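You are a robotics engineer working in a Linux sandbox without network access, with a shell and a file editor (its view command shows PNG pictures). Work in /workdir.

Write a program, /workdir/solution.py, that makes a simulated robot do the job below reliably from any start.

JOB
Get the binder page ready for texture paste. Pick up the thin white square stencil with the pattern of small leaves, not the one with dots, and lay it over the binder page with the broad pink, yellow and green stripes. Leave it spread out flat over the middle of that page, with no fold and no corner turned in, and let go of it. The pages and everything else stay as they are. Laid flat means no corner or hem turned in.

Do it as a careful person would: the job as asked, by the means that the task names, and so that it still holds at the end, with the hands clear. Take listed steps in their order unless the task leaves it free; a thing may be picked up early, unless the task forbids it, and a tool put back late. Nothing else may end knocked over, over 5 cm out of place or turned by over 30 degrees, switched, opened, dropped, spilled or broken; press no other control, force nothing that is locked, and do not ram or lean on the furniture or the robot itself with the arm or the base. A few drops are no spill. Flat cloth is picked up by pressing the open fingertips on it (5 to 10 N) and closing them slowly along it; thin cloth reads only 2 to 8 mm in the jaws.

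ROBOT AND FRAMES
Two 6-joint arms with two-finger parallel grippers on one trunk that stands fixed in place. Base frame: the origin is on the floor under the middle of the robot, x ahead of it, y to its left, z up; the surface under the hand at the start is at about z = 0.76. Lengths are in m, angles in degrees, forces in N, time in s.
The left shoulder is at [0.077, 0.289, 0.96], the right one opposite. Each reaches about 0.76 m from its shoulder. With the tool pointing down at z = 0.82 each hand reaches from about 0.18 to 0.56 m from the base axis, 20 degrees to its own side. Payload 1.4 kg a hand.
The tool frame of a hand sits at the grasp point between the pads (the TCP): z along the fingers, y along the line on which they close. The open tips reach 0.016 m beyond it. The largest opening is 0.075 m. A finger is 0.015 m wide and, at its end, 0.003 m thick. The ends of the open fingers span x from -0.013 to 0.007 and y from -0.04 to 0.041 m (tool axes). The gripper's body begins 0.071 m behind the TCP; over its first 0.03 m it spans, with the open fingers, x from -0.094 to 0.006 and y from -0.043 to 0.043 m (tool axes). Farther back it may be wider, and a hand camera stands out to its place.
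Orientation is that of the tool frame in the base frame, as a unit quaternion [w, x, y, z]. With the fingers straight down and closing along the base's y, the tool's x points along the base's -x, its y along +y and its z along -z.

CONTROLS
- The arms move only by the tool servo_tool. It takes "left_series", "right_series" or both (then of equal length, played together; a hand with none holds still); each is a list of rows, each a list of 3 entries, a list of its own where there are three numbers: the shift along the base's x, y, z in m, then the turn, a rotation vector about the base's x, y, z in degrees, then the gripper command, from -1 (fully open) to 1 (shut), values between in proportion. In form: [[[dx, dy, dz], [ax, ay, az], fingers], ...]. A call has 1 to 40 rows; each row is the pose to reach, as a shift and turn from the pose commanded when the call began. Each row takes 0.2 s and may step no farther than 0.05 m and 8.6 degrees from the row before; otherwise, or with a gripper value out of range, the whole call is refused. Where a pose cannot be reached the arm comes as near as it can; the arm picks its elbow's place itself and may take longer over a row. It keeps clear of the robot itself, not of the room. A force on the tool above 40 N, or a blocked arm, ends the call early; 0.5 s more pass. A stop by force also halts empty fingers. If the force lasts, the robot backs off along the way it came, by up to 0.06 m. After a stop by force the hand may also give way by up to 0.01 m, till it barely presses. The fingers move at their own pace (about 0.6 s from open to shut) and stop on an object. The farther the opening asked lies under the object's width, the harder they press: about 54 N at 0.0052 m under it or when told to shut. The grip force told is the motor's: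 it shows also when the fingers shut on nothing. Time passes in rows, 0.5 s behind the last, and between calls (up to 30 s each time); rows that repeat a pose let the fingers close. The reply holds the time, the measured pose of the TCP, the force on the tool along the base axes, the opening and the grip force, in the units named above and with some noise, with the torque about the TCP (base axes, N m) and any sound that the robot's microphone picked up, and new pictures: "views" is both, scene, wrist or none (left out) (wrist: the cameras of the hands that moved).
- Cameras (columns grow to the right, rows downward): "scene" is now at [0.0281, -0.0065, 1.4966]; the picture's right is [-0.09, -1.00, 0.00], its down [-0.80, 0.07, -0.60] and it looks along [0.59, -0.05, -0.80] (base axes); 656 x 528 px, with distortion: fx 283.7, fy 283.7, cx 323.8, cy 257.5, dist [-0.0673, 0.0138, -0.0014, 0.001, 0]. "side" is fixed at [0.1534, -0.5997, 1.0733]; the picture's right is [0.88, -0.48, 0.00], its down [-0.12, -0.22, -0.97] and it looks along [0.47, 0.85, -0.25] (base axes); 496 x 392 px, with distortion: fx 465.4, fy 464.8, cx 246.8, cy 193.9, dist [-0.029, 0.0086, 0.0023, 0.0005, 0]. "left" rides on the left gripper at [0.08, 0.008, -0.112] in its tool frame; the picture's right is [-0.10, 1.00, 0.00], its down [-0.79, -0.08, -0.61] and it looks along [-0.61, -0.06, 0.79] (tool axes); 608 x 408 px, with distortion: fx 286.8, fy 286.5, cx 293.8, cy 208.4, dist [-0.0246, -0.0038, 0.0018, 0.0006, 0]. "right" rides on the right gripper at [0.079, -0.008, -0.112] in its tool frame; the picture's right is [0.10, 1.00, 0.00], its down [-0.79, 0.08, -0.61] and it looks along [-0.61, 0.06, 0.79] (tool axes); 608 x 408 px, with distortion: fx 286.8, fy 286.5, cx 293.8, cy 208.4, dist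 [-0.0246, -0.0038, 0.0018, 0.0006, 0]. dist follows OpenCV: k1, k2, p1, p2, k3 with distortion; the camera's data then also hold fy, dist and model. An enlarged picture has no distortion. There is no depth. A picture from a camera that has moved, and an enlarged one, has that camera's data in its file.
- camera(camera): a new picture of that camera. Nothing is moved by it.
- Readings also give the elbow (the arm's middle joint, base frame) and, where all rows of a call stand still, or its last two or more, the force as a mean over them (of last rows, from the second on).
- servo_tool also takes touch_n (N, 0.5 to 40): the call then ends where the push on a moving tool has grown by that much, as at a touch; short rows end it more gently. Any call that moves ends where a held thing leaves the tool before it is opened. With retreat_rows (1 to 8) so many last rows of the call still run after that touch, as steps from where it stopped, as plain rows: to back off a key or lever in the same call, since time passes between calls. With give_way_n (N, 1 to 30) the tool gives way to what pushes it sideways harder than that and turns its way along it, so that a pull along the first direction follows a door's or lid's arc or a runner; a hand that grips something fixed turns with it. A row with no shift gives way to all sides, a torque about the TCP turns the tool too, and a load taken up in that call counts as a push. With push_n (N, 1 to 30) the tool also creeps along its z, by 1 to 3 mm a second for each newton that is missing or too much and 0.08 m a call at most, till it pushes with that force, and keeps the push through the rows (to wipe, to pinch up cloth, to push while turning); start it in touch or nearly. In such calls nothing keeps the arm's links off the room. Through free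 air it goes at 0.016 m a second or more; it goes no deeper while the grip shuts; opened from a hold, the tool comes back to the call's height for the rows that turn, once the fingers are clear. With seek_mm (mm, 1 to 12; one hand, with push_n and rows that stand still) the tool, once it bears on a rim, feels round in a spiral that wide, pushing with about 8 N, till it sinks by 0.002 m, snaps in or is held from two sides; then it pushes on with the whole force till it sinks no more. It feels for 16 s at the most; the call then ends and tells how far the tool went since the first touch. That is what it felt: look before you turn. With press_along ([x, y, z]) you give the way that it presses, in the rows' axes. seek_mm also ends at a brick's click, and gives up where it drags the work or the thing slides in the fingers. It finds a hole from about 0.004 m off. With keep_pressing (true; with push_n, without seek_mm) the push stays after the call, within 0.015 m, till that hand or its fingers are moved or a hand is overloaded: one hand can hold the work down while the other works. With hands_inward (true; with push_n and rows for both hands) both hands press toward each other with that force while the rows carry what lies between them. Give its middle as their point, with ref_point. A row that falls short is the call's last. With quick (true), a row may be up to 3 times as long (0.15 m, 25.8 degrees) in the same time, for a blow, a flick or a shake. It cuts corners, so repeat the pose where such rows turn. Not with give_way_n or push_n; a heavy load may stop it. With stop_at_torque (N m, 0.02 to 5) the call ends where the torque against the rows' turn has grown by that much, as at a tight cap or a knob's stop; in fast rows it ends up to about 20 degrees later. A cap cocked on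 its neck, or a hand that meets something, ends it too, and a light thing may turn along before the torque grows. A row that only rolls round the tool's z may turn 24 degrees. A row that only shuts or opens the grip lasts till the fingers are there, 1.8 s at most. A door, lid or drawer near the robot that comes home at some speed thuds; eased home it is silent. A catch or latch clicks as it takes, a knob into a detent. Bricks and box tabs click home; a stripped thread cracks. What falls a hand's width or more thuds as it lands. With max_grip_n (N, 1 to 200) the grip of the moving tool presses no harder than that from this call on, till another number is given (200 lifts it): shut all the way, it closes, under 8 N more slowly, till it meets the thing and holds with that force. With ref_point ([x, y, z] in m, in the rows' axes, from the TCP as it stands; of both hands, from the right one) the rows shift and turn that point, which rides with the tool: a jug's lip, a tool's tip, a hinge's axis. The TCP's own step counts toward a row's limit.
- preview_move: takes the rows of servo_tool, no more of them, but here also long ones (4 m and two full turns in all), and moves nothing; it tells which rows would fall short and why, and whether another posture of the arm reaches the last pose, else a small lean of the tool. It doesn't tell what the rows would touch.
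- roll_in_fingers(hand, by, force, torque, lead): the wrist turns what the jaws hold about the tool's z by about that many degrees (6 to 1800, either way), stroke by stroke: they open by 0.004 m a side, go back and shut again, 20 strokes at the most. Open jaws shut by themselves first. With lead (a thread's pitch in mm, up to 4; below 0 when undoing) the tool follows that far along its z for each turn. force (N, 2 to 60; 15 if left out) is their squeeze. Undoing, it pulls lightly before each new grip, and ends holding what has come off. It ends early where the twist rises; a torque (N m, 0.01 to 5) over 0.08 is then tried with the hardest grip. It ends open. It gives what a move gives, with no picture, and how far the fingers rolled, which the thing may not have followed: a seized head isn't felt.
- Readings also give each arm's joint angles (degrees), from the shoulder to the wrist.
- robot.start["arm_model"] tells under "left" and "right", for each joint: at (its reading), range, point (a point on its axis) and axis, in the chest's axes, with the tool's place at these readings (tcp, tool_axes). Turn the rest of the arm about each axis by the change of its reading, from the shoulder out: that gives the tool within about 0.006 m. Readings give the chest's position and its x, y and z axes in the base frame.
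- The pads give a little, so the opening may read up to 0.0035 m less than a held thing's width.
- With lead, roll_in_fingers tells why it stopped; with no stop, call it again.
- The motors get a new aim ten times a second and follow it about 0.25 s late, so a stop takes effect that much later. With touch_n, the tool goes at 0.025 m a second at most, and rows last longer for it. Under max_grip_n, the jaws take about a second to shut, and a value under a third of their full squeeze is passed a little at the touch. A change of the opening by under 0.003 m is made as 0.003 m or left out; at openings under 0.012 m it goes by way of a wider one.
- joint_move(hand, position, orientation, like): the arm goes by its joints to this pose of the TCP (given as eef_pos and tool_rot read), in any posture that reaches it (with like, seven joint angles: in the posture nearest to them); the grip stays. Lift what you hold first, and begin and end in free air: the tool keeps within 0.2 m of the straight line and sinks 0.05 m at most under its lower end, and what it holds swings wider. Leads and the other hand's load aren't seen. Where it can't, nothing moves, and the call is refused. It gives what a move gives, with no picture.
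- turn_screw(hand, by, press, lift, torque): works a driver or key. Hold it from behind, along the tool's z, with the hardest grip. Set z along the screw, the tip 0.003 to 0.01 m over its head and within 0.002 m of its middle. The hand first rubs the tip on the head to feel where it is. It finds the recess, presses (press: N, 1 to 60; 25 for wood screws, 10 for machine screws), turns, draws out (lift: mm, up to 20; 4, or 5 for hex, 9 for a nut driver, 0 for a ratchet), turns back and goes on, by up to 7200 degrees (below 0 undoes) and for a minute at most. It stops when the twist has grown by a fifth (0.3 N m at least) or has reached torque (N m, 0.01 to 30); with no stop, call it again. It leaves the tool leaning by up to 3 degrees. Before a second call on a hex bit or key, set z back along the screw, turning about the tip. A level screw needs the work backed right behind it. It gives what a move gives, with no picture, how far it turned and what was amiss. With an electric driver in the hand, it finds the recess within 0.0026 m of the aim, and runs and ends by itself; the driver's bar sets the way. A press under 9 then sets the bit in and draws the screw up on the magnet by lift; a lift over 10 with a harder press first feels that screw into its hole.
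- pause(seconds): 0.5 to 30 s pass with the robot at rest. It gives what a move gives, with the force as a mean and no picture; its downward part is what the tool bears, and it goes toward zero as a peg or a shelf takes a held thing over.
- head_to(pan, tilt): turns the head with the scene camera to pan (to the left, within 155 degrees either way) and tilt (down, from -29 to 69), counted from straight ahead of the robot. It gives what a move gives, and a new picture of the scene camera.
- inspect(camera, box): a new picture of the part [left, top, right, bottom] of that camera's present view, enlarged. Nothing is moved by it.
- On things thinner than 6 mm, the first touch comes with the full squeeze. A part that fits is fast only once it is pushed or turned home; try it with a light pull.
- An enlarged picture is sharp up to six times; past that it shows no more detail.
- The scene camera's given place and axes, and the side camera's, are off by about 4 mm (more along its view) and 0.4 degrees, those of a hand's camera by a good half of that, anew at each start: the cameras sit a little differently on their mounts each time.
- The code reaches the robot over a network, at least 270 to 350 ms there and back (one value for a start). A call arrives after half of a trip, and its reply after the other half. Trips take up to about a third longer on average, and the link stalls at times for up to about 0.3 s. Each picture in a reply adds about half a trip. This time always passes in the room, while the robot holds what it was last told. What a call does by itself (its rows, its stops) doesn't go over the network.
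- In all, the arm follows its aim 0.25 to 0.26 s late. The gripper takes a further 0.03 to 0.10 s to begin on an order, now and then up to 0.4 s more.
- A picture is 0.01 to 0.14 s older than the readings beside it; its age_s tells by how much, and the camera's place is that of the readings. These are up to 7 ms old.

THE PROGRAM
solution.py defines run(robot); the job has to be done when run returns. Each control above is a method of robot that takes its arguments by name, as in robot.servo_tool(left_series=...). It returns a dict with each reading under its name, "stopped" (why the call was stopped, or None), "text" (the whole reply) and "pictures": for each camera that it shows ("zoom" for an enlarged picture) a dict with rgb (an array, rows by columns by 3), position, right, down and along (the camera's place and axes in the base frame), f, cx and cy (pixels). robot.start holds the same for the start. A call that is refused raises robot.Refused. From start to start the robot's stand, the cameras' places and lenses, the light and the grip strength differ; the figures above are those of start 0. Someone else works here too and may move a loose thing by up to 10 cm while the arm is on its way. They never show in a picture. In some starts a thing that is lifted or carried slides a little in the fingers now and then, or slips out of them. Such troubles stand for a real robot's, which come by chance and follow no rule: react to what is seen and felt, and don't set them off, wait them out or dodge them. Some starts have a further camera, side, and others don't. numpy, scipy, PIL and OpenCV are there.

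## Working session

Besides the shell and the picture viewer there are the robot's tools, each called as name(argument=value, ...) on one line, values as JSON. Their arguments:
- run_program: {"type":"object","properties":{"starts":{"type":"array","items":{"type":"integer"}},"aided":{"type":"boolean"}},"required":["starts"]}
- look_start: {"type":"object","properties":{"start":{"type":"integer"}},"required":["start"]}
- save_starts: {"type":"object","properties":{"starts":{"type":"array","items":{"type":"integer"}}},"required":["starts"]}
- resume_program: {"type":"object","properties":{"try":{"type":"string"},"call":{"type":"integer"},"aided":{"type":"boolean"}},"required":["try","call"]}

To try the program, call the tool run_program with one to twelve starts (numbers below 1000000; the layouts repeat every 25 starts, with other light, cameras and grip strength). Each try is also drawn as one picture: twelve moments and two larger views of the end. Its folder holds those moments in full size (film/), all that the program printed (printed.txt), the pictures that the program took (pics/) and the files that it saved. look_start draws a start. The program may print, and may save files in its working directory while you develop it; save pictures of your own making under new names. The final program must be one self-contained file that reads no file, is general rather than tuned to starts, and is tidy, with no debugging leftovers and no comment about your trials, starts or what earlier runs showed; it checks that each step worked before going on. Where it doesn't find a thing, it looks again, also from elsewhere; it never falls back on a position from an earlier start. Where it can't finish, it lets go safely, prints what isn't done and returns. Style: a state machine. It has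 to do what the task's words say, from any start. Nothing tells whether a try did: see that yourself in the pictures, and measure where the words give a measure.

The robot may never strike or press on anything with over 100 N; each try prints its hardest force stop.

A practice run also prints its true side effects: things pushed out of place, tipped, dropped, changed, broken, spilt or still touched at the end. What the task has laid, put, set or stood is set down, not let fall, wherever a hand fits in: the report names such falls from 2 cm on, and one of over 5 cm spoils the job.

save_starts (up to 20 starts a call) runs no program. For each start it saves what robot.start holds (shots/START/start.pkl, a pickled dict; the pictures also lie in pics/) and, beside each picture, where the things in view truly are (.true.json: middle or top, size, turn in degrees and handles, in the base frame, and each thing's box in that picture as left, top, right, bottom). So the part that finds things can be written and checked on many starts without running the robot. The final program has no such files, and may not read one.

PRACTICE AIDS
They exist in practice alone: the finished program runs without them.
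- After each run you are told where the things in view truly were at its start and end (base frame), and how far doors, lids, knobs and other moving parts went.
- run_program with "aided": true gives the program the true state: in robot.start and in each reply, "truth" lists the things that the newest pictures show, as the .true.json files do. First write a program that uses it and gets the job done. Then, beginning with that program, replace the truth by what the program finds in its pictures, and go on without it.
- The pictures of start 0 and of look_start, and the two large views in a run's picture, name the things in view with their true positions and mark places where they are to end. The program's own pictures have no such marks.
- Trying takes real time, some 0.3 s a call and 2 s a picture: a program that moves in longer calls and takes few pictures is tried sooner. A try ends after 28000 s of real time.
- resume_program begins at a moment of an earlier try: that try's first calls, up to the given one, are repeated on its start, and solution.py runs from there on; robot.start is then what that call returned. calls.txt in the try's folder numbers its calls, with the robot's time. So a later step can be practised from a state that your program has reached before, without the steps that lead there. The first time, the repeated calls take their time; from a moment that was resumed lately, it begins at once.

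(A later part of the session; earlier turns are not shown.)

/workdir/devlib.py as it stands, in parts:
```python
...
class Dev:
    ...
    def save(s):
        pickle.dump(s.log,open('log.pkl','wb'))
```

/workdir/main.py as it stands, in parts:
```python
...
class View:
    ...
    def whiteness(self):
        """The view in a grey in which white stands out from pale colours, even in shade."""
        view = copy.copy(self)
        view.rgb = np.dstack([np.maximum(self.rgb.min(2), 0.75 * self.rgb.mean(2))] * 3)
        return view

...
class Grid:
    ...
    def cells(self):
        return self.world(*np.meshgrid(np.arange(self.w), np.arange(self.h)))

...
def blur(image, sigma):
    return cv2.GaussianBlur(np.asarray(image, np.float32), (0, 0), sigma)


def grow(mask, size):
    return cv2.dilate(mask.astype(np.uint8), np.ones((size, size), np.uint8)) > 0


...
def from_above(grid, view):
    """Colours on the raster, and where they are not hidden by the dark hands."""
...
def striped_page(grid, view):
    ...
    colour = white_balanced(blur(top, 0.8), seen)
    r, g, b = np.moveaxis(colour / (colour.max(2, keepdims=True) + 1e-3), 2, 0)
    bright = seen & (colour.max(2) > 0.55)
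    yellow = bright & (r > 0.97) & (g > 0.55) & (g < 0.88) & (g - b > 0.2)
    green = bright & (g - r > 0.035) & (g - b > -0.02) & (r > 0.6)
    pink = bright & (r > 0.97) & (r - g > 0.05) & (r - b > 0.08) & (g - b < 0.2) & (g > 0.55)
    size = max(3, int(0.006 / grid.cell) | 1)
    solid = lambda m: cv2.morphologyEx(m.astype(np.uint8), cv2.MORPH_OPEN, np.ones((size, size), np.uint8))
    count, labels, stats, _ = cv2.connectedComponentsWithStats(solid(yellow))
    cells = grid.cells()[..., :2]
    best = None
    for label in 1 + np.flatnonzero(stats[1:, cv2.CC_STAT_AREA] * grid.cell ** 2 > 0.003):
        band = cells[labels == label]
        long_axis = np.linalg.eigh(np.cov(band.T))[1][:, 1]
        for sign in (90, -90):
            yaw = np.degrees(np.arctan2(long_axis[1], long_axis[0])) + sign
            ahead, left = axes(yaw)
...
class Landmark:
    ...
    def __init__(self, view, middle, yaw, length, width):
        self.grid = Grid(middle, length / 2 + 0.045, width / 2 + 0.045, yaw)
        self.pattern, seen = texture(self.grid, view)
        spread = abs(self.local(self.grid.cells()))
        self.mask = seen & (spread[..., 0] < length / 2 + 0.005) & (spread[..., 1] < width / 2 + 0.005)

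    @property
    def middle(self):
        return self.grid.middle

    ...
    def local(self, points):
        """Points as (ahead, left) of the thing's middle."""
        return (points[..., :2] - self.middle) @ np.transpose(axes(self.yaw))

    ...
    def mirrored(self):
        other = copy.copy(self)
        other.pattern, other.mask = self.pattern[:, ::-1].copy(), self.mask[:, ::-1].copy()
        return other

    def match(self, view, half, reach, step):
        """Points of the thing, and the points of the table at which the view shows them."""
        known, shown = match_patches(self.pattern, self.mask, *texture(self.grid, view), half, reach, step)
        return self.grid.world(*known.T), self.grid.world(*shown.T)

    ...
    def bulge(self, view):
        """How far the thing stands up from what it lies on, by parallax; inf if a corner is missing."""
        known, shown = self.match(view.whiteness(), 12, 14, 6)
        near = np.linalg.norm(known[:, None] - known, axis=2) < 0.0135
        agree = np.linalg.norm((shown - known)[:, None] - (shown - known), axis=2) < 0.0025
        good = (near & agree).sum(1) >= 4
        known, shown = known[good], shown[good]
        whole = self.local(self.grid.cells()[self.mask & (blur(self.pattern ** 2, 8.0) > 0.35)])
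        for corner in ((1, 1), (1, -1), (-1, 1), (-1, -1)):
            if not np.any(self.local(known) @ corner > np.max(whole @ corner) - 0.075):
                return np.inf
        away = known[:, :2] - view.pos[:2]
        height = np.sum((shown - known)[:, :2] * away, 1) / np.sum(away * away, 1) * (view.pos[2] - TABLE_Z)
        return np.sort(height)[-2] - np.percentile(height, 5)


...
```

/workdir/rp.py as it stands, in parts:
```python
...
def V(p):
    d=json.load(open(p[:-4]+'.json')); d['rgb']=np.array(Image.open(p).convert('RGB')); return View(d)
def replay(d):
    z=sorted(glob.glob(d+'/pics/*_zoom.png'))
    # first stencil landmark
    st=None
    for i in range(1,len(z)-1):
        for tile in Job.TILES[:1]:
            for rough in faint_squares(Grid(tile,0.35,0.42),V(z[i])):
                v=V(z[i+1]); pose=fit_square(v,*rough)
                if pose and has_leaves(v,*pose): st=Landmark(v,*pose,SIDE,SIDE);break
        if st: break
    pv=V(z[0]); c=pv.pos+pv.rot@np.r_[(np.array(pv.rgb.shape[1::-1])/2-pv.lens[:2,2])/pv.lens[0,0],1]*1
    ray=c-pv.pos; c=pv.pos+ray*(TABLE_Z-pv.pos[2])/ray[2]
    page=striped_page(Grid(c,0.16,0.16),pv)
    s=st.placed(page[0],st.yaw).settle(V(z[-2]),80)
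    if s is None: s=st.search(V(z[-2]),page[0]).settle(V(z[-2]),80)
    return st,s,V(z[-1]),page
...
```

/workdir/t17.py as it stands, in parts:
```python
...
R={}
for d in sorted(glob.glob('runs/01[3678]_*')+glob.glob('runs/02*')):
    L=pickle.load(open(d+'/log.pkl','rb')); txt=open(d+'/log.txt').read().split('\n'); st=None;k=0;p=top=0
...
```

View /workdir/rp.png

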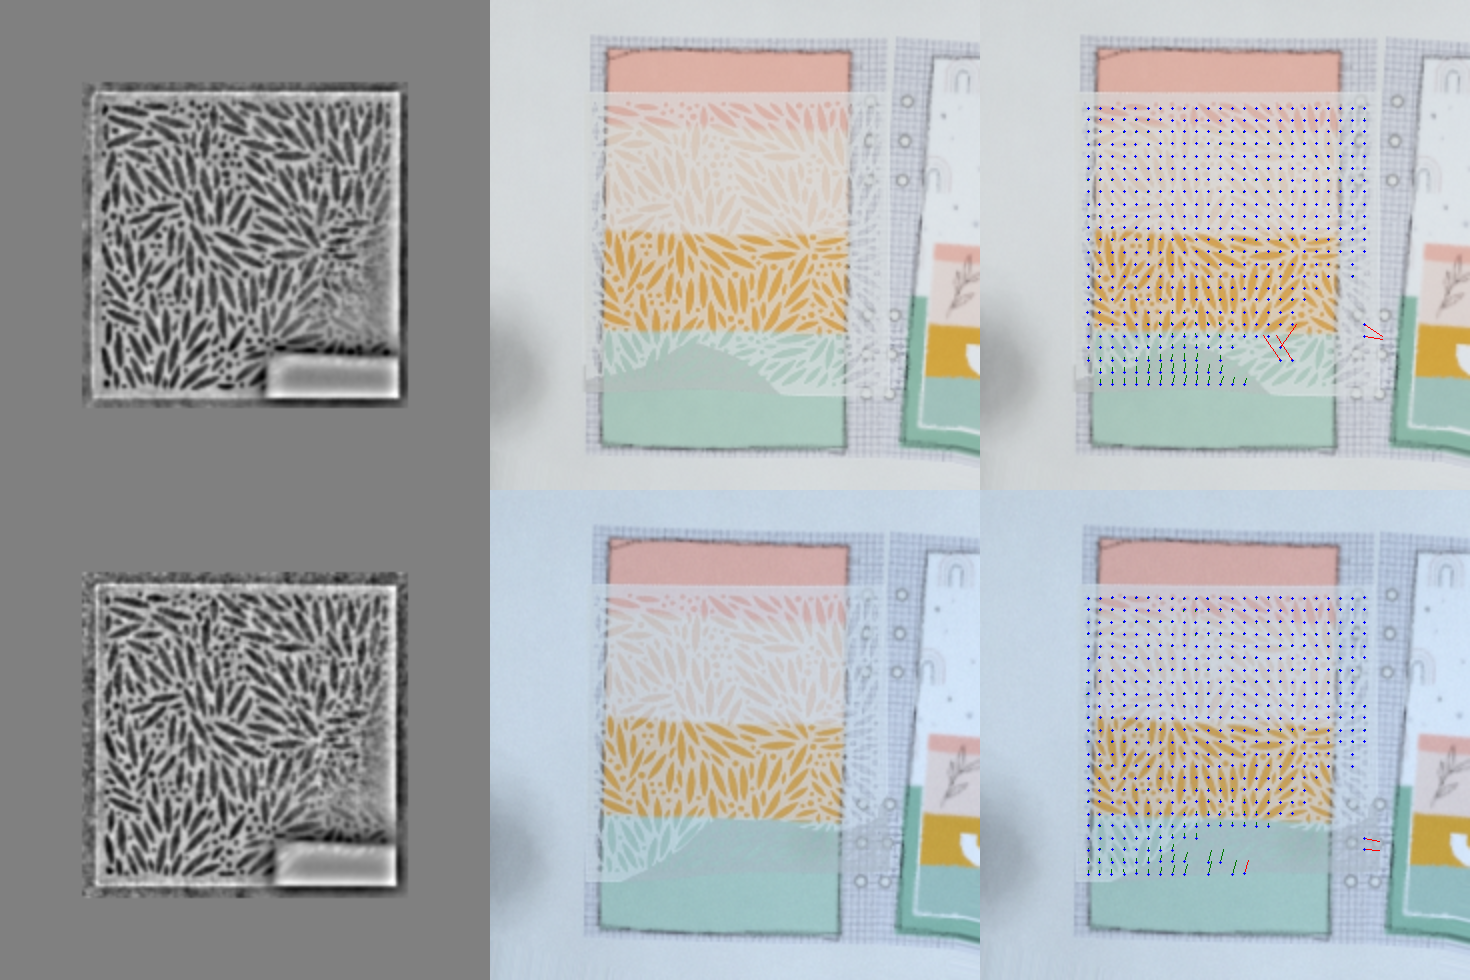

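```bash
cd /workdir && cat > rp2.py <<'E'
from rp import *
ims=[]
for d in sorted(glob.glob('runs/022*')):
    z=sorted(glob.glob(d+'/pics/*_zoom.png'))
    st,s,v,page=replay(d)
    top,seen=from_above(st.grid,V(z[2]))
    g=blur(top.mean(2),2.0); r=g/np.median(g[st.mask])
    print(d,np.percentile(r[st.mask],[1,50,85,90,95,99,100]).round(3),np.median(g[st.mask]))
    a=np.clip(128+(r-1)*600,0,255).astype(np.uint8); b=np.clip(blur(st.pattern**2,8.0)*200,0,255).astype(np.uint8)
    ims.append(np.vstack([top.astype(np.uint8),np.dstack([a]*3),np.dstack([b*st.mask]*3)]))
Image.fromarray(np.hstack(ims)).save('rp.png')
E
python3 rp2.py
```

```text
runs/022_start100 [0.94  1.    1.022 1.026 1.031 1.039 1.043] 219.34229
runs/022_start101 [0.874 1.    1.026 1.031 1.041 1.204 1.206] 211.02348
runs/022_start102 [0.933 1.    1.024 1.029 1.036 1.265 1.323] 180.88695
runs/022_start103 [0.969 1.    1.017 1.021 1.025 1.032 1.038] 212.48997
runs/022_start104 [0.91  1.    1.021 1.024 1.031 1.111 1.112] 213.47084
runs/022_start105 [0.926 1.    1.018 1.022 1.027 1.164 1.181] 200.7672
```

View /workdir/rp.png

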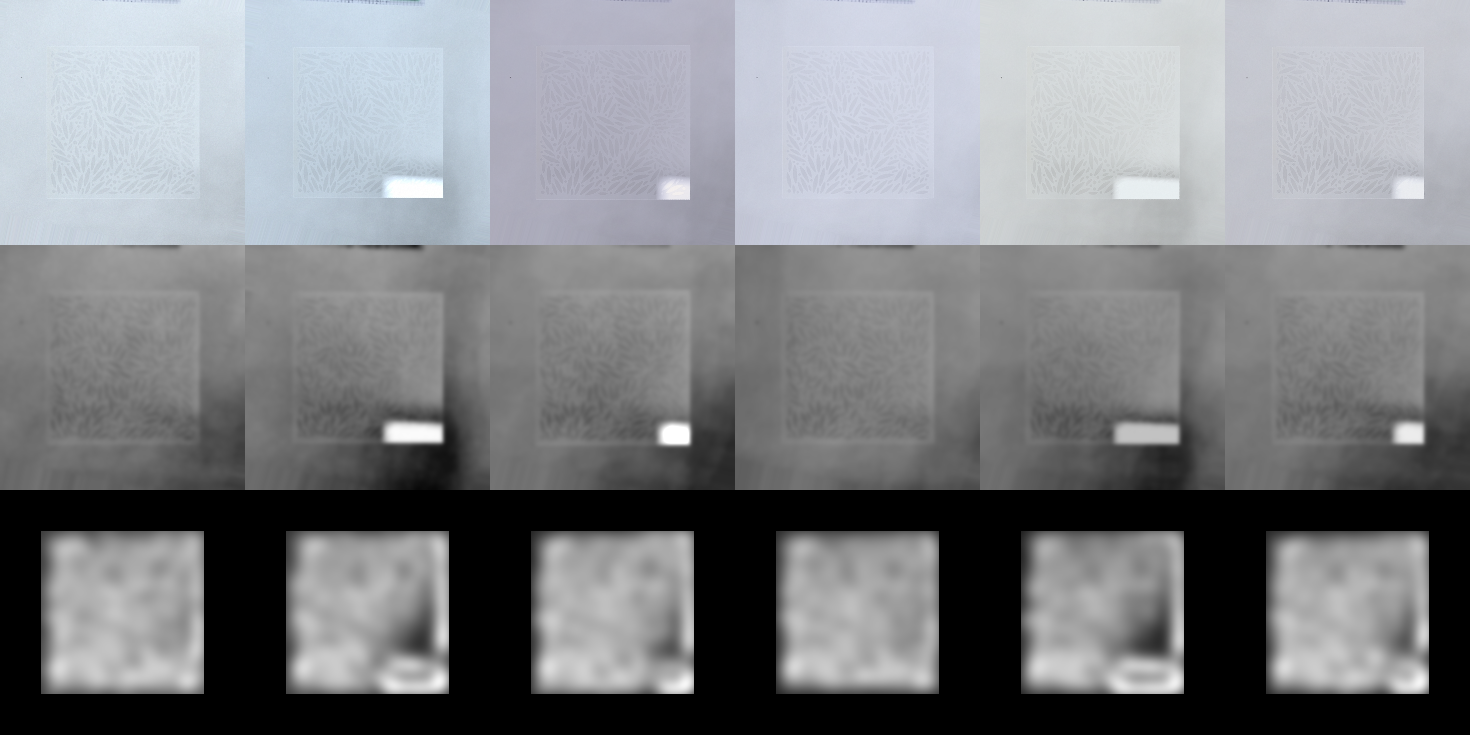

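```bash
cd /workdir && python3 - <<'E'
s=open('main.py').read()
s=s.replace('''        self.mask = seen & (spread[..., 0] < length / 2 + 0.005) & (spread[..., 1] < width / 2 + 0.005)
''','''        self.mask = seen & (spread[..., 0] < length / 2 + 0.005) & (spread[..., 1] < width / 2 + 0.005)
        grey = blur(from_above(self.grid, view)[0].mean(2), 2.0)
        glare = grow(grey > 1.06 * np.median(grey[self.mask]), 25)
        self.legible = self.mask & ~glare & (blur(self.pattern ** 2, 8.0) > 0.35)
''')
s=s.replace('''        other.pattern, other.mask = self.pattern[:, ::-1].copy(), self.mask[:, ::-1].copy()
''','''        other.pattern, other.mask, other.legible = (a[:, ::-1].copy() for a in (self.pattern, self.mask, self.legible))
''')
s=s.replace("whole = self.local(self.grid.cells()[self.mask & (blur(self.pattern ** 2, 8.0) > 0.35)])","whole = self.local(self.grid.cells()[self.legible])")
s=s.replace("count, labels, stats, _ = cv2.conn","_, labels, stats, _ = cv2.conn")
open('main.py','w').write(s)
E
awk 'length>120{print FILENAME": "FNR}' main.py
cat > rp3.py <<'E'
from rp import *
from multiprocessing import Pool
def f(d):
  try:
    st,s,v,page=replay(d)
    known,shown=s.match(v.whiteness(),12,14,6)
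    near=np.linalg.norm(known[:,None]-known,axis=2)<0.0135
    agree=np.linalg.norm((shown-known)[:,None]-(shown-known),axis=2)<0.0025
    good=(near&agree).sum(1)>=4
    whole=s.local(s.grid.cells()[s.legible])
    return d[5:],int(good.sum()),round(float(s.bulge(v)),4),[round(float(np.max(whole@c)-np.max(s.local(known[good])@c)),3) for c in ((1,1),(1,-1),(-1,1),(-1,-1))]
  except Exception as e: return d[5:],'ERR',str(e)[:40]
with Pool(4) as p:
  for r in p.map(f,sorted(glob.glob('runs/01[3678]_*')+glob.glob('runs/02*'))): print(*r)
E
OMP_NUM_THREADS=1 python3 rp3.py
```

```text
013_start10 506 0.0112 [0.015, 0.024, 0.029, 0.027]
013_start11 466 0.0095 [0.012, 0.024, 0.055, 0.031]
013_start12 530 0.0096 [0.01, 0.021, 0.035, 0.011]
013_start14 472 0.0113 [0.015, 0.021, 0.06, 0.021]
013_start16 489 0.0094 [0.018, 0.024, 0.048, 0.021]
013_start25 533 0.0108 [0.018, 0.024, 0.037, 0.034]
016_start0 ERR 'NoneType' object has no attribute 'matc
016_start1 514 0.0066 [0.016, 0.024, 0.024, 0.008]
016_start2 425 0.0128 [0.011, 0.024, 0.016, 0.023]
016_start3 ERR 'NoneType' object has no attribute 'matc
016_start4 440 0.0073 [0.01, 0.03, 0.035, 0.007]
016_start5 473 0.0143 [0.01, 0.023, 0.024, -0.006]
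017_start0 517 0.0048 [0.018, 0.024, 0.04, 0.034]
017_start15 474 0.0112 [0.026, 0.024, 0.042, 0.028]
017_start18 525 0.0096 [0.012, 0.024, 0.027, 0.025]
017_start3 547 0.0094 [0.018, 0.022, 0.027, 0.024]
017_start4 493 0.01 [0.012, 0.024, 0.022, 0.031]
017_start7 467 0.0084 [0.015, 0.024, 0.052, 0.024]
018_start19 513 0.0128 [0.026, 0.024, 0.036, 0.014]
018_start20 336 0.0151 [-0.008, -0.003, 0.009, 0.07]
018_start21 574 0.0003 [0.026, 0.024, 0.022, -0.006]
020_start28 476 0.0077 [0.018, 0.024, 0.03, 0.07]
020_start29 511 0.0101 [0.014, 0.024, 0.025, 0.027]
020_start30 539 0.0094 [0.012, 0.024, 0.023, 0.012]
020_start31 560 0.0101 [0.014, 0.024, 0.031, 0.028]
020_start32 502 0.0107 [0.014, 0.024, 0.033, 0.026]
020_start33 516 0.0126 [0.013, 0.022, 0.028, 0.012]
020_start34 476 0.0111 [0.019, 0.024, 0.036, 0.024]
020_start35 515 0.011 [0.013, 0.023, 0.028, 0.013]
021_start22 494 0.0069 [0.018, 0.024, 0.022, 0.025]
021_start23 513 0.0152 [0.013, 0.022, 0.021, 0.023]
021_start26 488 0.0088 [0.01, 0.023, 0.018, 0.03]
022_start100 539 0.011 [0.02, 0.024, 0.042, 0.028]
022_start101 485 0.0099 [0.017, 0.024, 0.021, 0.046]
022_start102 536 0.0053 [0.012, 0.024, 0.026, 0.014]
022_start103 515 0.0116 [0.014, 0.021, 0.018, 0.044]
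022_start104 495 0.0068 [0.013, 0.024, 0.022, 0.047]
022_start105 516 0.0112 [0.012, 0.022, 0.027, 0.02]
```

```bash
cd /workdir && cp main.py main_v7.py && cp main.py solution.py
```

```text
(no output)
```

run_program(starts=[206,317,428,539,640,751,862,973,1084,1195,2306,3418])

```text
start 206: the program ran to its end; ended at 86 s after 58 calls; force stops 0; side effects: none; picture: runs/023_start206/film.png
truly, at the start (base frame, m): leaf stencil middle [0.38, -0.15, 0.76], its own corners [[0.3, -0.077, 0.76], [0.307, -0.23, 0.76], [0.46, -0.223, 0.76], [0.453, -0.07, 0.76]], 100% lying open; spot of the striped binder page top [0.602, 0.016, 0.76], turned -90.0 degrees; jar lid middle [0.535, 0.173, 0.809], turned -78.0 degrees; texture paste jar middle [0.535, 0.173, 0.786], turned -78.0 degrees; heart print wing cutout middle [0.45, 0.281, 0.761], its own corners [[0.435, 0.302, 0.76], [0.426, 0.27, 0.761], [0.463, 0.247, 0.765], [0.477, 0.307, 0.76]], 100% lying open; small lace butterfly middle [0.465, 0.29, 0.762], its own corners [[0.441, 0.31, 0.761], [0.441, 0.27, 0.762], [0.486, 0.261, 0.763], [0.491, 0.314, 0.761]], 100% lying open; seven-leaf sprig cutout middle [0.459, 0.308, 0.762], its own corners [[0.432, 0.326, 0.763], [0.441, 0.299, 0.762], [0.477, 0.291, 0.762], [0.486, 0.313, 0.762]], 100% lying open; long rose cutout middle [0.484, 0.298, 0.761], its own corners [[0.443, 0.326, 0.761], [0.471, 0.281, 0.761], [0.53, 0.276, 0.761], [0.466, 0.331, 0.761]], 100% lying open; tall verse card middle [0.32, -0.35, 0.76], its own corners [[0.263, -0.332, 0.76], [0.288, -0.4, 0.76], [0.377, -0.368, 0.76], [0.352, -0.3, 0.76]], 100% lying open; thin-veined lace butterfly middle [0.493, 0.302, 0.762], its own corners [[0.473, 0.322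, 0.763], [0.473, 0.286, 0.763], [0.513, 0.273, 0.762], [0.504, 0.335, 0.762]], 100% lying open; spotted lace butterfly middle [0.496, 0.302, 0.763], its own corners [[0.474, 0.322, 0.763], [0.474, 0.282, 0.763], [0.515, 0.264, 0.763], [0.515, 0.34, 0.763]], 100% lying open; narrow heart print cutout middle [0.502, 0.3, 0.76], its own corners [[0.478, 0.321, 0.76], [0.491, 0.273, 0.76], [0.504, 0.273, 0.76], [0.54, 0.312, 0.76]], 100% lying open; word strip middle [0.557, 0.251, 0.762], its own corners [[0.51, 0.274, 0.761], [0.601, 0.221, 0.76], [0.605, 0.228, 0.76], [0.514, 0.281, 0.761]], 100% lying open; long-winged lace butterfly middle [0.514, 0.313, 0.761], its own corners [[0.491, 0.33, 0.761], [0.496, 0.29, 0.762], [0.538, 0.29, 0.761], [0.529, 0.343, 0.762]], 100% lying open; wide rose spray cutout middle [0.577, 0.243, 0.761], its own corners [[0.554, 0.269, 0.761], [0.558, 0.225, 0.76], [0.593, 0.208, 0.762], [0.598, 0.255, 0.76]], 100% lying open; striped binder page middle [0.602, 0.016, 0.761], its own corners [[0.495, 0.087, 0.761], [0.5, -0.061, 0.762], [0.709, -0.054, 0.761], [0.704, 0.094, 0.761]], 100% lying open
truly, at the end (base frame, m): leaf stencil middle [0.604, 0.016, 0.762], its own corners [[0.523, 0.087, 0.767], [0.533, -0.064, 0.766], [0.685, -0.055, 0.762], [0.675, 0.097, 0.761]], 100% lying open; spot of the striped binder page top [0.602, 0.016, 0.76], turned -90.0 degrees; tall verse card middle [0.32, -0.35, 0.76], its own corners [[0.263, -0.332, 0.76], [0.288, -0.4, 0.76], [0.377, -0.368, 0.76], [0.352, -0.3, 0.76]], 100% lying open; ink blending tool middle [0.47, -0.4, 0.797], turned -90.0 degrees; coral ink pad lid middle [0.462, -0.482, 0.773], turned -97.0 degrees; coral ink pad middle [0.462, -0.482, 0.767], turned -97.0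 degrees; kraft card middle [0.5, 0.46, 0.761], its own corners [[0.452, 0.501, 0.761], [0.447, 0.426, 0.761], [0.548, 0.418, 0.761], [0.554, 0.494, 0.761]], 100% lying open; seven-leaf sprig cutout middle [0.459, 0.308, 0.762], its own corners [[0.432, 0.326, 0.763], [0.441, 0.299, 0.762], [0.477, 0.291, 0.762], [0.486, 0.313, 0.762]], 100% lying open; teal ink pad lid middle [0.457, -0.581, 0.773], turned -85.0 degrees; heart print wing cutout middle [0.45, 0.281, 0.761], its own corners [[0.435, 0.302, 0.76], [0.426, 0.27, 0.761], [0.463, 0.247, 0.765], [0.477, 0.307, 0.76]], 100% lying open; teal ink pad middle [0.457, -0.581, 0.767], turned -85.0 degrees; small lace butterfly middle [0.465, 0.29, 0.762], its own corners [[0.441, 0.31, 0.761], [0.441, 0.27, 0.762], [0.486, 0.261, 0.763], [0.491, 0.314, 0.761]], 100% lying open; long rose cutout middle [0.484, 0.298, 0.761], its own corners [[0.443, 0.326, 0.761], [0.471, 0.281, 0.761], [0.53, 0.276, 0.761], [0.466, 0.331, 0.761]], 100% lying open; thin-veined lace butterfly middle [0.493, 0.302, 0.762], its own corners [[0.473, 0.322, 0.763], [0.473, 0.286, 0.763], [0.513, 0.273, 0.762], [0.504, 0.335, 0.762]], 100% lying open; spotted lace butterfly middle [0.496, 0.302, 0.763], its own corners [[0.474, 0.322, 0.763], [0.474, 0.282, 0.763], [0.515, 0.264, 0.763], [0.515, 0.34, 0.763]], 100% lying open; narrow heart print cutout middle [0.502, 0.3, 0.76], its own corners [[0.478, 0.321, 0.76], [0.491, 0.273, 0.76], [0.504, 0.273, 0.76], [0.54, 0.312, 0.76]], 100% lying open
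survey
judge
approach
press
pinch
lift
carry
lay
survey
judge
done: the stencil lies 4 mm from the middle of the page, spread out, and was seen to stand up by 12 mm

start 317: the program ran to its end; ended at 88 s after 58 calls; force stops 0; side effects: none; picture: runs/023_start317/film.png
truly, at the start (base frame, m): leaf stencil middle [0.38, -0.2, 0.76], its own corners [[0.3, -0.127, 0.76], [0.307, -0.28, 0.76], [0.46, -0.273, 0.76], [0.453, -0.12, 0.76]], 100% lying open; spot of the striped binder page top [0.602, -0.034, 0.76], turned -90.0 degrees; heart print wing cutout middle [0.45, 0.231, 0.761], its own corners [[0.435, 0.252, 0.76], [0.426, 0.22, 0.761], [0.463, 0.197, 0.765], [0.477, 0.257, 0.76]], 100% lying open; jar lid middle [0.535, 0.123, 0.809], turned -78.0 degrees; small lace butterfly middle [0.465, 0.24, 0.762], its own corners [[0.441, 0.26, 0.761], [0.441, 0.22, 0.762], [0.486, 0.211, 0.763], [0.491, 0.265, 0.761]], 100% lying open; seven-leaf sprig cutout middle [0.459, 0.258, 0.762], its own corners [[0.432, 0.276, 0.763], [0.441, 0.25, 0.762], [0.477, 0.241, 0.762], [0.486, 0.263, 0.762]], 100% lying open; long rose cutout middle [0.484, 0.248, 0.761], its own corners [[0.443, 0.276, 0.761], [0.471, 0.231, 0.761], [0.53, 0.226, 0.761], [0.466, 0.281, 0.761]], 100% lying open; texture paste jar middle [0.535, 0.123, 0.786], turned -78.0 degrees; thin-veined lace butterfly middle [0.493, 0.252, 0.762], its own corners [[0.472, 0.272, 0.763], [0.472, 0.237, 0.763], [0.513, 0.223, 0.762], [0.504, 0.285, 0.762]], 100% lying open; spotted lace butterfly middle [0.496, 0.252, 0.763], its own corners [[0.474, 0.272, 0.763], [0.474, 0.232, 0.763], [0.515, 0.214, 0.763], [0.515, 0.29, 0.763]], 100% lying open; narrow heart print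 cutout middle [0.502, 0.251, 0.76], its own corners [[0.477, 0.271, 0.76], [0.491, 0.223, 0.76], [0.504, 0.223, 0.76], [0.54, 0.262, 0.76]], 100% lying open; long-winged lace butterfly middle [0.514, 0.263, 0.761], its own corners [[0.491, 0.28, 0.761], [0.496, 0.24, 0.762], [0.538, 0.24, 0.761], [0.529, 0.294, 0.762]], 100% lying open; tall verse card middle [0.32, -0.4, 0.76], its own corners [[0.263, -0.382, 0.76], [0.288, -0.45, 0.76], [0.377, -0.418, 0.76], [0.352, -0.35, 0.76]], 100% lying open; word strip middle [0.557, 0.201, 0.762], its own corners [[0.51, 0.224, 0.761], [0.601, 0.171, 0.76], [0.605, 0.178, 0.76], [0.514, 0.231, 0.761]], 100% lying open; wide rose spray cutout middle [0.577, 0.193, 0.761], its own corners [[0.554, 0.219, 0.761], [0.558, 0.175, 0.76], [0.593, 0.158, 0.762], [0.598, 0.206, 0.76]], 100% lying open; rainbow binder page middle [0.605, -0.179, 0.761], its own corners [[0.5, -0.106, 0.761], [0.5, -0.252, 0.761], [0.71, -0.252, 0.761], [0.71, -0.106, 0.761]], 100% lying open
truly, at the end (base frame, m): leaf stencil middle [0.603, -0.033, 0.762], its own corners [[0.523, 0.039, 0.765], [0.531, -0.113, 0.765], [0.683, -0.105, 0.762], [0.675, 0.047, 0.761]], 100% lying open; spot of the striped binder page top [0.602, -0.034, 0.76], turned -90.0 degrees; tall verse card middle [0.32, -0.4, 0.76], its own corners [[0.263, -0.382, 0.76], [0.288, -0.45, 0.76], [0.377, -0.418, 0.76], [0.352, -0.35, 0.76]], 100% lying open; ink blending tool middle [0.47, -0.45, 0.797], turned -90.0 degrees; coral ink pad lid middle [0.462, -0.532, 0.773], turned -97.0 degrees; coral ink pad middle [0.462, -0.532, 0.767], turned -97.0 degrees; kraft card middle [0.5, 0.41, 0.761], its own corners [[0.452, 0.451, 0.761], [0.446, 0.376, 0.761], [0.548, 0.369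, 0.761], [0.554, 0.444, 0.761]], 100% lying open; teal ink pad lid middle [0.457, -0.631, 0.773], turned -85.0 degrees; paste spatula middle [0.542, -0.372, 0.769], turned 6.0 degrees; teal ink pad middle [0.457, -0.631, 0.767], turned -85.0 degrees; seven-leaf sprig cutout middle [0.459, 0.258, 0.762], its own corners [[0.432, 0.276, 0.763], [0.441, 0.25, 0.762], [0.477, 0.241, 0.762], [0.486, 0.263, 0.762]], 100% lying open; heart print wing cutout middle [0.45, 0.231, 0.761], its own corners [[0.435, 0.252, 0.76], [0.426, 0.22, 0.761], [0.463, 0.197, 0.765], [0.477, 0.257, 0.76]], 100% lying open; small lace butterfly middle [0.465, 0.24, 0.762], its own corners [[0.441, 0.26, 0.761], [0.441, 0.22, 0.762], [0.486, 0.211, 0.763], [0.491, 0.265, 0.761]], 100% lying open; long rose cutout middle [0.484, 0.248, 0.761], its own corners [[0.443, 0.276, 0.761], [0.471, 0.231, 0.761], [0.53, 0.226, 0.761], [0.466, 0.281, 0.761]], 100% lying open; thin-veined lace butterfly middle [0.493, 0.252, 0.762], its own corners [[0.472, 0.272, 0.763], [0.472, 0.237, 0.763], [0.513, 0.223, 0.762], [0.504, 0.285, 0.762]], 100% lying open; spotted lace butterfly middle [0.496, 0.252, 0.763], its own corners [[0.474, 0.272, 0.763], [0.474, 0.232, 0.763], [0.515, 0.214, 0.763], [0.515, 0.29, 0.763]], 100% lying open
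survey
judge
approach
press
pinch
lift
carry
lay
survey
judge
done: the stencil lies 5 mm from the middle of the page, spread out, and was seen to stand up by 10 mm

start 428: the program ran to its end; ended at 93 s after 57 calls; force stops 0; side effects: none; picture: runs/023_start428/film.png
truly, at the start (base frame, m): leaf stencil middle [0.38, -0.15, 0.76], its own corners [[0.3, -0.077, 0.76], [0.307, -0.23, 0.76], [0.46, -0.223, 0.76], [0.453, -0.07, 0.76]], 100% lying open; spot of the striped binder page top [0.602, 0.016, 0.76], turned -90.0 degrees; jar lid middle [0.535, 0.173, 0.809], turned -78.0 degrees; heart print wing cutout middle [0.45, 0.281, 0.761], its own corners [[0.435, 0.302, 0.76], [0.426, 0.27, 0.761], [0.463, 0.247, 0.765], [0.477, 0.307, 0.76]], 100% lying open; tall verse card middle [0.32, -0.35, 0.76], its own corners [[0.263, -0.332, 0.76], [0.288, -0.4, 0.76], [0.377, -0.368, 0.76], [0.352, -0.3, 0.76]], 100% lying open; texture paste jar middle [0.535, 0.173, 0.786], turned -78.0 degrees; small lace butterfly middle [0.465, 0.29, 0.762], its own corners [[0.441, 0.31, 0.761], [0.441, 0.27, 0.762], [0.486, 0.261, 0.763], [0.491, 0.314, 0.761]], 100% lying open; seven-leaf sprig cutout middle [0.459, 0.308, 0.762], its own corners [[0.432, 0.326, 0.763], [0.441, 0.299, 0.762], [0.477, 0.291, 0.762], [0.486, 0.313, 0.762]], 100% lying open; long rose cutout middle [0.484, 0.298, 0.761], its own corners [[0.443, 0.326, 0.761], [0.471, 0.281, 0.761], [0.53, 0.276, 0.761], [0.466, 0.331, 0.761]], 100% lying open; thin-veined lace butterfly middle [0.493, 0.302, 0.762], its own corners [[0.473, 0.322, 0.763], [0.473, 0.286, 0.763], [0.513, 0.273, 0.762], [0.504, 0.335, 0.762]], 100% lying open; spotted lace butterfly middle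 [0.496, 0.302, 0.763], its own corners [[0.474, 0.322, 0.763], [0.474, 0.282, 0.763], [0.515, 0.264, 0.763], [0.515, 0.34, 0.763]], 100% lying open; narrow heart print cutout middle [0.502, 0.3, 0.76], its own corners [[0.478, 0.321, 0.76], [0.491, 0.273, 0.76], [0.504, 0.273, 0.76], [0.54, 0.312, 0.76]], 100% lying open; long-winged lace butterfly middle [0.514, 0.313, 0.761], its own corners [[0.491, 0.33, 0.761], [0.496, 0.29, 0.762], [0.538, 0.29, 0.761], [0.529, 0.343, 0.762]], 100% lying open; word strip middle [0.557, 0.251, 0.762], its own corners [[0.51, 0.274, 0.761], [0.601, 0.221, 0.76], [0.605, 0.228, 0.76], [0.514, 0.281, 0.761]], 100% lying open; paste spatula middle [0.541, -0.322, 0.769], turned 6.0 degrees; ink blending tool middle [0.47, -0.4, 0.797], turned -90.0 degrees
truly, at the end (base frame, m): leaf stencil middle [0.609, 0.017, 0.762], its own corners [[0.531, 0.09, 0.771], [0.536, -0.062, 0.767], [0.688, -0.056, 0.762], [0.682, 0.096, 0.762]], 100% lying open; spot of the striped binder page top [0.602, 0.016, 0.76], turned -90.0 degrees; tall verse card middle [0.32, -0.35, 0.76], its own corners [[0.263, -0.332, 0.76], [0.288, -0.4, 0.76], [0.377, -0.368, 0.76], [0.352, -0.3, 0.76]], 100% lying open; ink blending tool middle [0.47, -0.4, 0.797], turned -90.0 degrees; coral ink pad lid middle [0.462, -0.482, 0.773], turned -97.0 degrees; coral ink pad middle [0.462, -0.482, 0.767], turned -97.0 degrees; teal ink pad lid middle [0.457, -0.581, 0.773], turned -85.0 degrees; kraft card middle [0.5, 0.46, 0.761], its own corners [[0.452, 0.501, 0.761], [0.447, 0.426, 0.761], [0.548, 0.418, 0.761], [0.554, 0.494, 0.761]], 100% lying open; teal ink pad middle [0.457, -0.581, 0.767], turned -85.0 degrees; seven-leaf sprig cutout middle [0.459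, 0.308, 0.762], its own corners [[0.432, 0.326, 0.763], [0.441, 0.299, 0.762], [0.477, 0.291, 0.762], [0.486, 0.313, 0.762]], 100% lying open; heart print wing cutout middle [0.45, 0.281, 0.761], its own corners [[0.435, 0.302, 0.76], [0.426, 0.27, 0.761], [0.463, 0.247, 0.765], [0.477, 0.307, 0.76]], 100% lying open; small lace butterfly middle [0.465, 0.29, 0.762], its own corners [[0.441, 0.31, 0.761], [0.441, 0.27, 0.762], [0.486, 0.261, 0.763], [0.491, 0.314, 0.761]], 100% lying open; long rose cutout middle [0.484, 0.298, 0.761], its own corners [[0.443, 0.326, 0.761], [0.471, 0.281, 0.761], [0.53, 0.276, 0.761], [0.466, 0.331, 0.761]], 100% lying open; thin-veined lace butterfly middle [0.493, 0.302, 0.762], its own corners [[0.473, 0.322, 0.763], [0.473, 0.286, 0.763], [0.513, 0.273, 0.762], [0.504, 0.335, 0.762]], 100% lying open; paste spatula middle [0.541, -0.322, 0.769], turned 6.0 degrees; spotted lace butterfly middle [0.496, 0.302, 0.763], its own corners [[0.474, 0.322, 0.763], [0.474, 0.282, 0.763], [0.515, 0.264, 0.763], [0.515, 0.34, 0.763]], 100% lying open
survey
judge
approach
press
pinch
lift
carry
lay
survey
judge
done: the stencil lies 8 mm from the middle of the page, spread out, and was seen to stand up by 8 mm

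start 539: the program ran to its end; ended at 165 s after 102 calls; force stops 0; side effects: none; picture: runs/023_start539/film.png
truly, at the start (base frame, m): leaf stencil middle [0.38, -0.2, 0.76], its own corners [[0.3, -0.127, 0.76], [0.307, -0.28, 0.76], [0.46, -0.273, 0.76], [0.453, -0.12, 0.76]], 100% lying open; spot of the striped binder page top [0.602, -0.034, 0.76], turned -90.0 degrees; tall verse card middle [0.32, -0.4, 0.76], its own corners [[0.263, -0.382, 0.76], [0.288, -0.45, 0.76], [0.377, -0.418, 0.76], [0.352, -0.35, 0.76]], 100% lying open; jar lid middle [0.535, 0.123, 0.809], turned -78.0 degrees; heart print wing cutout middle [0.45, 0.231, 0.761], its own corners [[0.435, 0.252, 0.76], [0.426, 0.22, 0.761], [0.463, 0.197, 0.765], [0.477, 0.257, 0.76]], 100% lying open; small lace butterfly middle [0.465, 0.24, 0.762], its own corners [[0.441, 0.26, 0.761], [0.441, 0.22, 0.762], [0.486, 0.211, 0.763], [0.491, 0.265, 0.761]], 100% lying open; texture paste jar middle [0.535, 0.123, 0.786], turned -78.0 degrees; seven-leaf sprig cutout middle [0.459, 0.258, 0.762], its own corners [[0.432, 0.276, 0.763], [0.441, 0.25, 0.762], [0.477, 0.241, 0.762], [0.486, 0.263, 0.762]], 100% lying open; rainbow binder page middle [0.605, -0.179, 0.761], its own corners [[0.5, -0.106, 0.761], [0.5, -0.252, 0.761], [0.71, -0.252, 0.761], [0.71, -0.106, 0.761]], 100% lying open; paste spatula middle [0.542, -0.372, 0.769], turned 6.0 degrees; long rose cutout middle [0.484, 0.248, 0.761], its own corners [[0.443, 0.276, 0.761], [0.471, 0.231, 0.761], [0.53, 0.226, 0.761], [0.466, 0.281, 0.761]], 100% lying open; ink blending tool middle [0.47, -0.45, 0.797], turned -90.0 degrees; thin-veined lace butterfly middle [0.493, 0.252, 0.762], its own corners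 [[0.472, 0.272, 0.763], [0.472, 0.237, 0.763], [0.513, 0.223, 0.762], [0.504, 0.285, 0.762]], 100% lying open; striped binder page middle [0.602, -0.034, 0.761], its own corners [[0.495, 0.037, 0.761], [0.5, -0.111, 0.762], [0.709, -0.104, 0.761], [0.704, 0.044, 0.761]], 100% lying open; spotted lace butterfly middle [0.496, 0.252, 0.763], its own corners [[0.474, 0.272, 0.763], [0.474, 0.232, 0.763], [0.515, 0.214, 0.763], [0.515, 0.29, 0.763]], 100% lying open; narrow heart print cutout middle [0.502, 0.251, 0.76], its own corners [[0.477, 0.271, 0.76], [0.491, 0.223, 0.76], [0.504, 0.223, 0.76], [0.54, 0.262, 0.76]], 100% lying open
truly, at the end (base frame, m): leaf stencil middle [0.601, -0.034, 0.763], its own corners [[0.523, 0.041, 0.766], [0.526, -0.111, 0.77], [0.678, -0.109, 0.762], [0.675, 0.044, 0.761]], 100% lying open; spot of the striped binder page top [0.602, -0.034, 0.76], turned -90.0 degrees; tall verse card middle [0.32, -0.4, 0.76], its own corners [[0.263, -0.382, 0.76], [0.288, -0.45, 0.76], [0.377, -0.418, 0.76], [0.352, -0.35, 0.76]], 100% lying open; ink blending tool middle [0.47, -0.45, 0.797], turned -90.0 degrees; coral ink pad lid middle [0.462, -0.532, 0.773], turned -97.0 degrees; coral ink pad middle [0.462, -0.532, 0.767], turned -97.0 degrees; kraft card middle [0.5, 0.41, 0.761], its own corners [[0.452, 0.451, 0.761], [0.446, 0.376, 0.761], [0.548, 0.369, 0.761], [0.554, 0.444, 0.761]], 100% lying open; paste spatula middle [0.542, -0.372, 0.769], turned 6.0 degrees; teal ink pad lid middle [0.457, -0.631, 0.773], turned -85.0 degrees; seven-leaf sprig cutout middle [0.459, 0.258, 0.762], its own corners [[0.432, 0.276, 0.763], [0.441, 0.25, 0.762], [0.477, 0.241, 0.762], [0.486, 0.263, 0.762]], 100% lying open; teal ink pad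 middle [0.457, -0.631, 0.767], turned -85.0 degrees; heart print wing cutout middle [0.45, 0.231, 0.761], its own corners [[0.435, 0.252, 0.76], [0.426, 0.22, 0.761], [0.463, 0.197, 0.765], [0.477, 0.257, 0.76]], 100% lying open; small lace butterfly middle [0.465, 0.24, 0.762], its own corners [[0.441, 0.26, 0.761], [0.441, 0.22, 0.762], [0.486, 0.211, 0.763], [0.491, 0.265, 0.761]], 100% lying open; blank binder page middle [0.54, 0.555, 0.76], its own corners [[0.434, 0.627, 0.76], [0.436, 0.479, 0.76], [0.646, 0.483, 0.76], [0.644, 0.631, 0.76]], 100% lying open; long rose cutout middle [0.484, 0.248, 0.761], its own corners [[0.443, 0.276, 0.761], [0.471, 0.231, 0.761], [0.53, 0.226, 0.761], [0.466, 0.281, 0.761]], 100% lying open; thin-veined lace butterfly middle [0.493, 0.252, 0.762], its own corners [[0.472, 0.272, 0.763], [0.472, 0.237, 0.763], [0.513, 0.223, 0.762], [0.504, 0.285, 0.762]], 100% lying open
survey
judge
approach
press
pinch
lift
put_back
survey
judge
approach
press
pinch
lift
carry
lay
survey
judge
done: the stencil lies 1 mm from the middle of the page, spread out, and was seen to stand up by 6 mm

start 640: the program ran to its end; ended at 139 s after 92 calls; force stops 0; side effects: none; picture: runs/023_start640/film.png
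truly, at the start (base frame, m): leaf stencil middle [0.38, -0.25, 0.76], its own corners [[0.3, -0.177, 0.76], [0.307, -0.33, 0.76], [0.46, -0.323, 0.76], [0.453, -0.17, 0.76]], 100% lying open; spot of the striped binder page top [0.602, -0.084, 0.76], turned -90.0 degrees; heart print wing cutout middle [0.45, 0.181, 0.761], its own corners [[0.435, 0.202, 0.76], [0.426, 0.17, 0.761], [0.463, 0.147, 0.765], [0.477, 0.207, 0.76]], 100% lying open; small lace butterfly middle [0.465, 0.19, 0.762], its own corners [[0.441, 0.21, 0.761], [0.441, 0.17, 0.762], [0.486, 0.161, 0.763], [0.491, 0.214, 0.761]], 100% lying open; seven-leaf sprig cutout middle [0.459, 0.208, 0.762], its own corners [[0.432, 0.226, 0.763], [0.441, 0.199, 0.762], [0.477, 0.191, 0.762], [0.486, 0.213, 0.762]], 100% lying open; jar lid middle [0.535, 0.073, 0.809], turned -78.0 degrees; long rose cutout middle [0.484, 0.198, 0.761], its own corners [[0.443, 0.226, 0.761], [0.471, 0.181, 0.761], [0.53, 0.176, 0.761], [0.466, 0.231, 0.761]], 100% lying open; thin-veined lace butterfly middle [0.493, 0.202, 0.762], its own corners [[0.473, 0.222, 0.763], [0.473, 0.186, 0.763], [0.513, 0.173, 0.762], [0.504, 0.235, 0.762]], 100% lying open; spotted lace butterfly middle [0.496, 0.202, 0.763], its own corners [[0.474, 0.222, 0.763], [0.474, 0.182, 0.763], [0.515, 0.164, 0.763], [0.515, 0.24, 0.763]], 100% lying open; texture paste jar middle [0.535, 0.073, 0.786], turned -78.0 degrees; narrow heart print cutout middle [0.502, 0.2, 0.76], its own corners [[0.478, 0.221, 0.76], [0.491, 0.173, 0.76], [0.504, 0.173, 0.76], [0.54, 0.212, 0.76]], 100% lying open; long-winged lace butterfly middle [0.514, 0.213, 0.761], its own corners [[0.491, 0.23, 0.761], [0.496, 0.19, 0.762], [0.538, 0.19, 0.761], [0.529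, 0.243, 0.762]], 100% lying open; word strip middle [0.557, 0.151, 0.762], its own corners [[0.51, 0.174, 0.761], [0.601, 0.121, 0.76], [0.605, 0.128, 0.76], [0.514, 0.181, 0.761]], 100% lying open; tall verse card middle [0.32, -0.45, 0.76], its own corners [[0.263, -0.432, 0.76], [0.288, -0.5, 0.76], [0.377, -0.468, 0.76], [0.352, -0.4, 0.76]], 100% lying open; wide rose spray cutout middle [0.577, 0.143, 0.761], its own corners [[0.554, 0.169, 0.761], [0.558, 0.125, 0.76], [0.593, 0.108, 0.762], [0.598, 0.155, 0.76]], 100% lying open; rainbow binder page middle [0.605, -0.229, 0.761], its own corners [[0.5, -0.156, 0.761], [0.5, -0.302, 0.761], [0.71, -0.302, 0.761], [0.71, -0.157, 0.761]], 100% lying open
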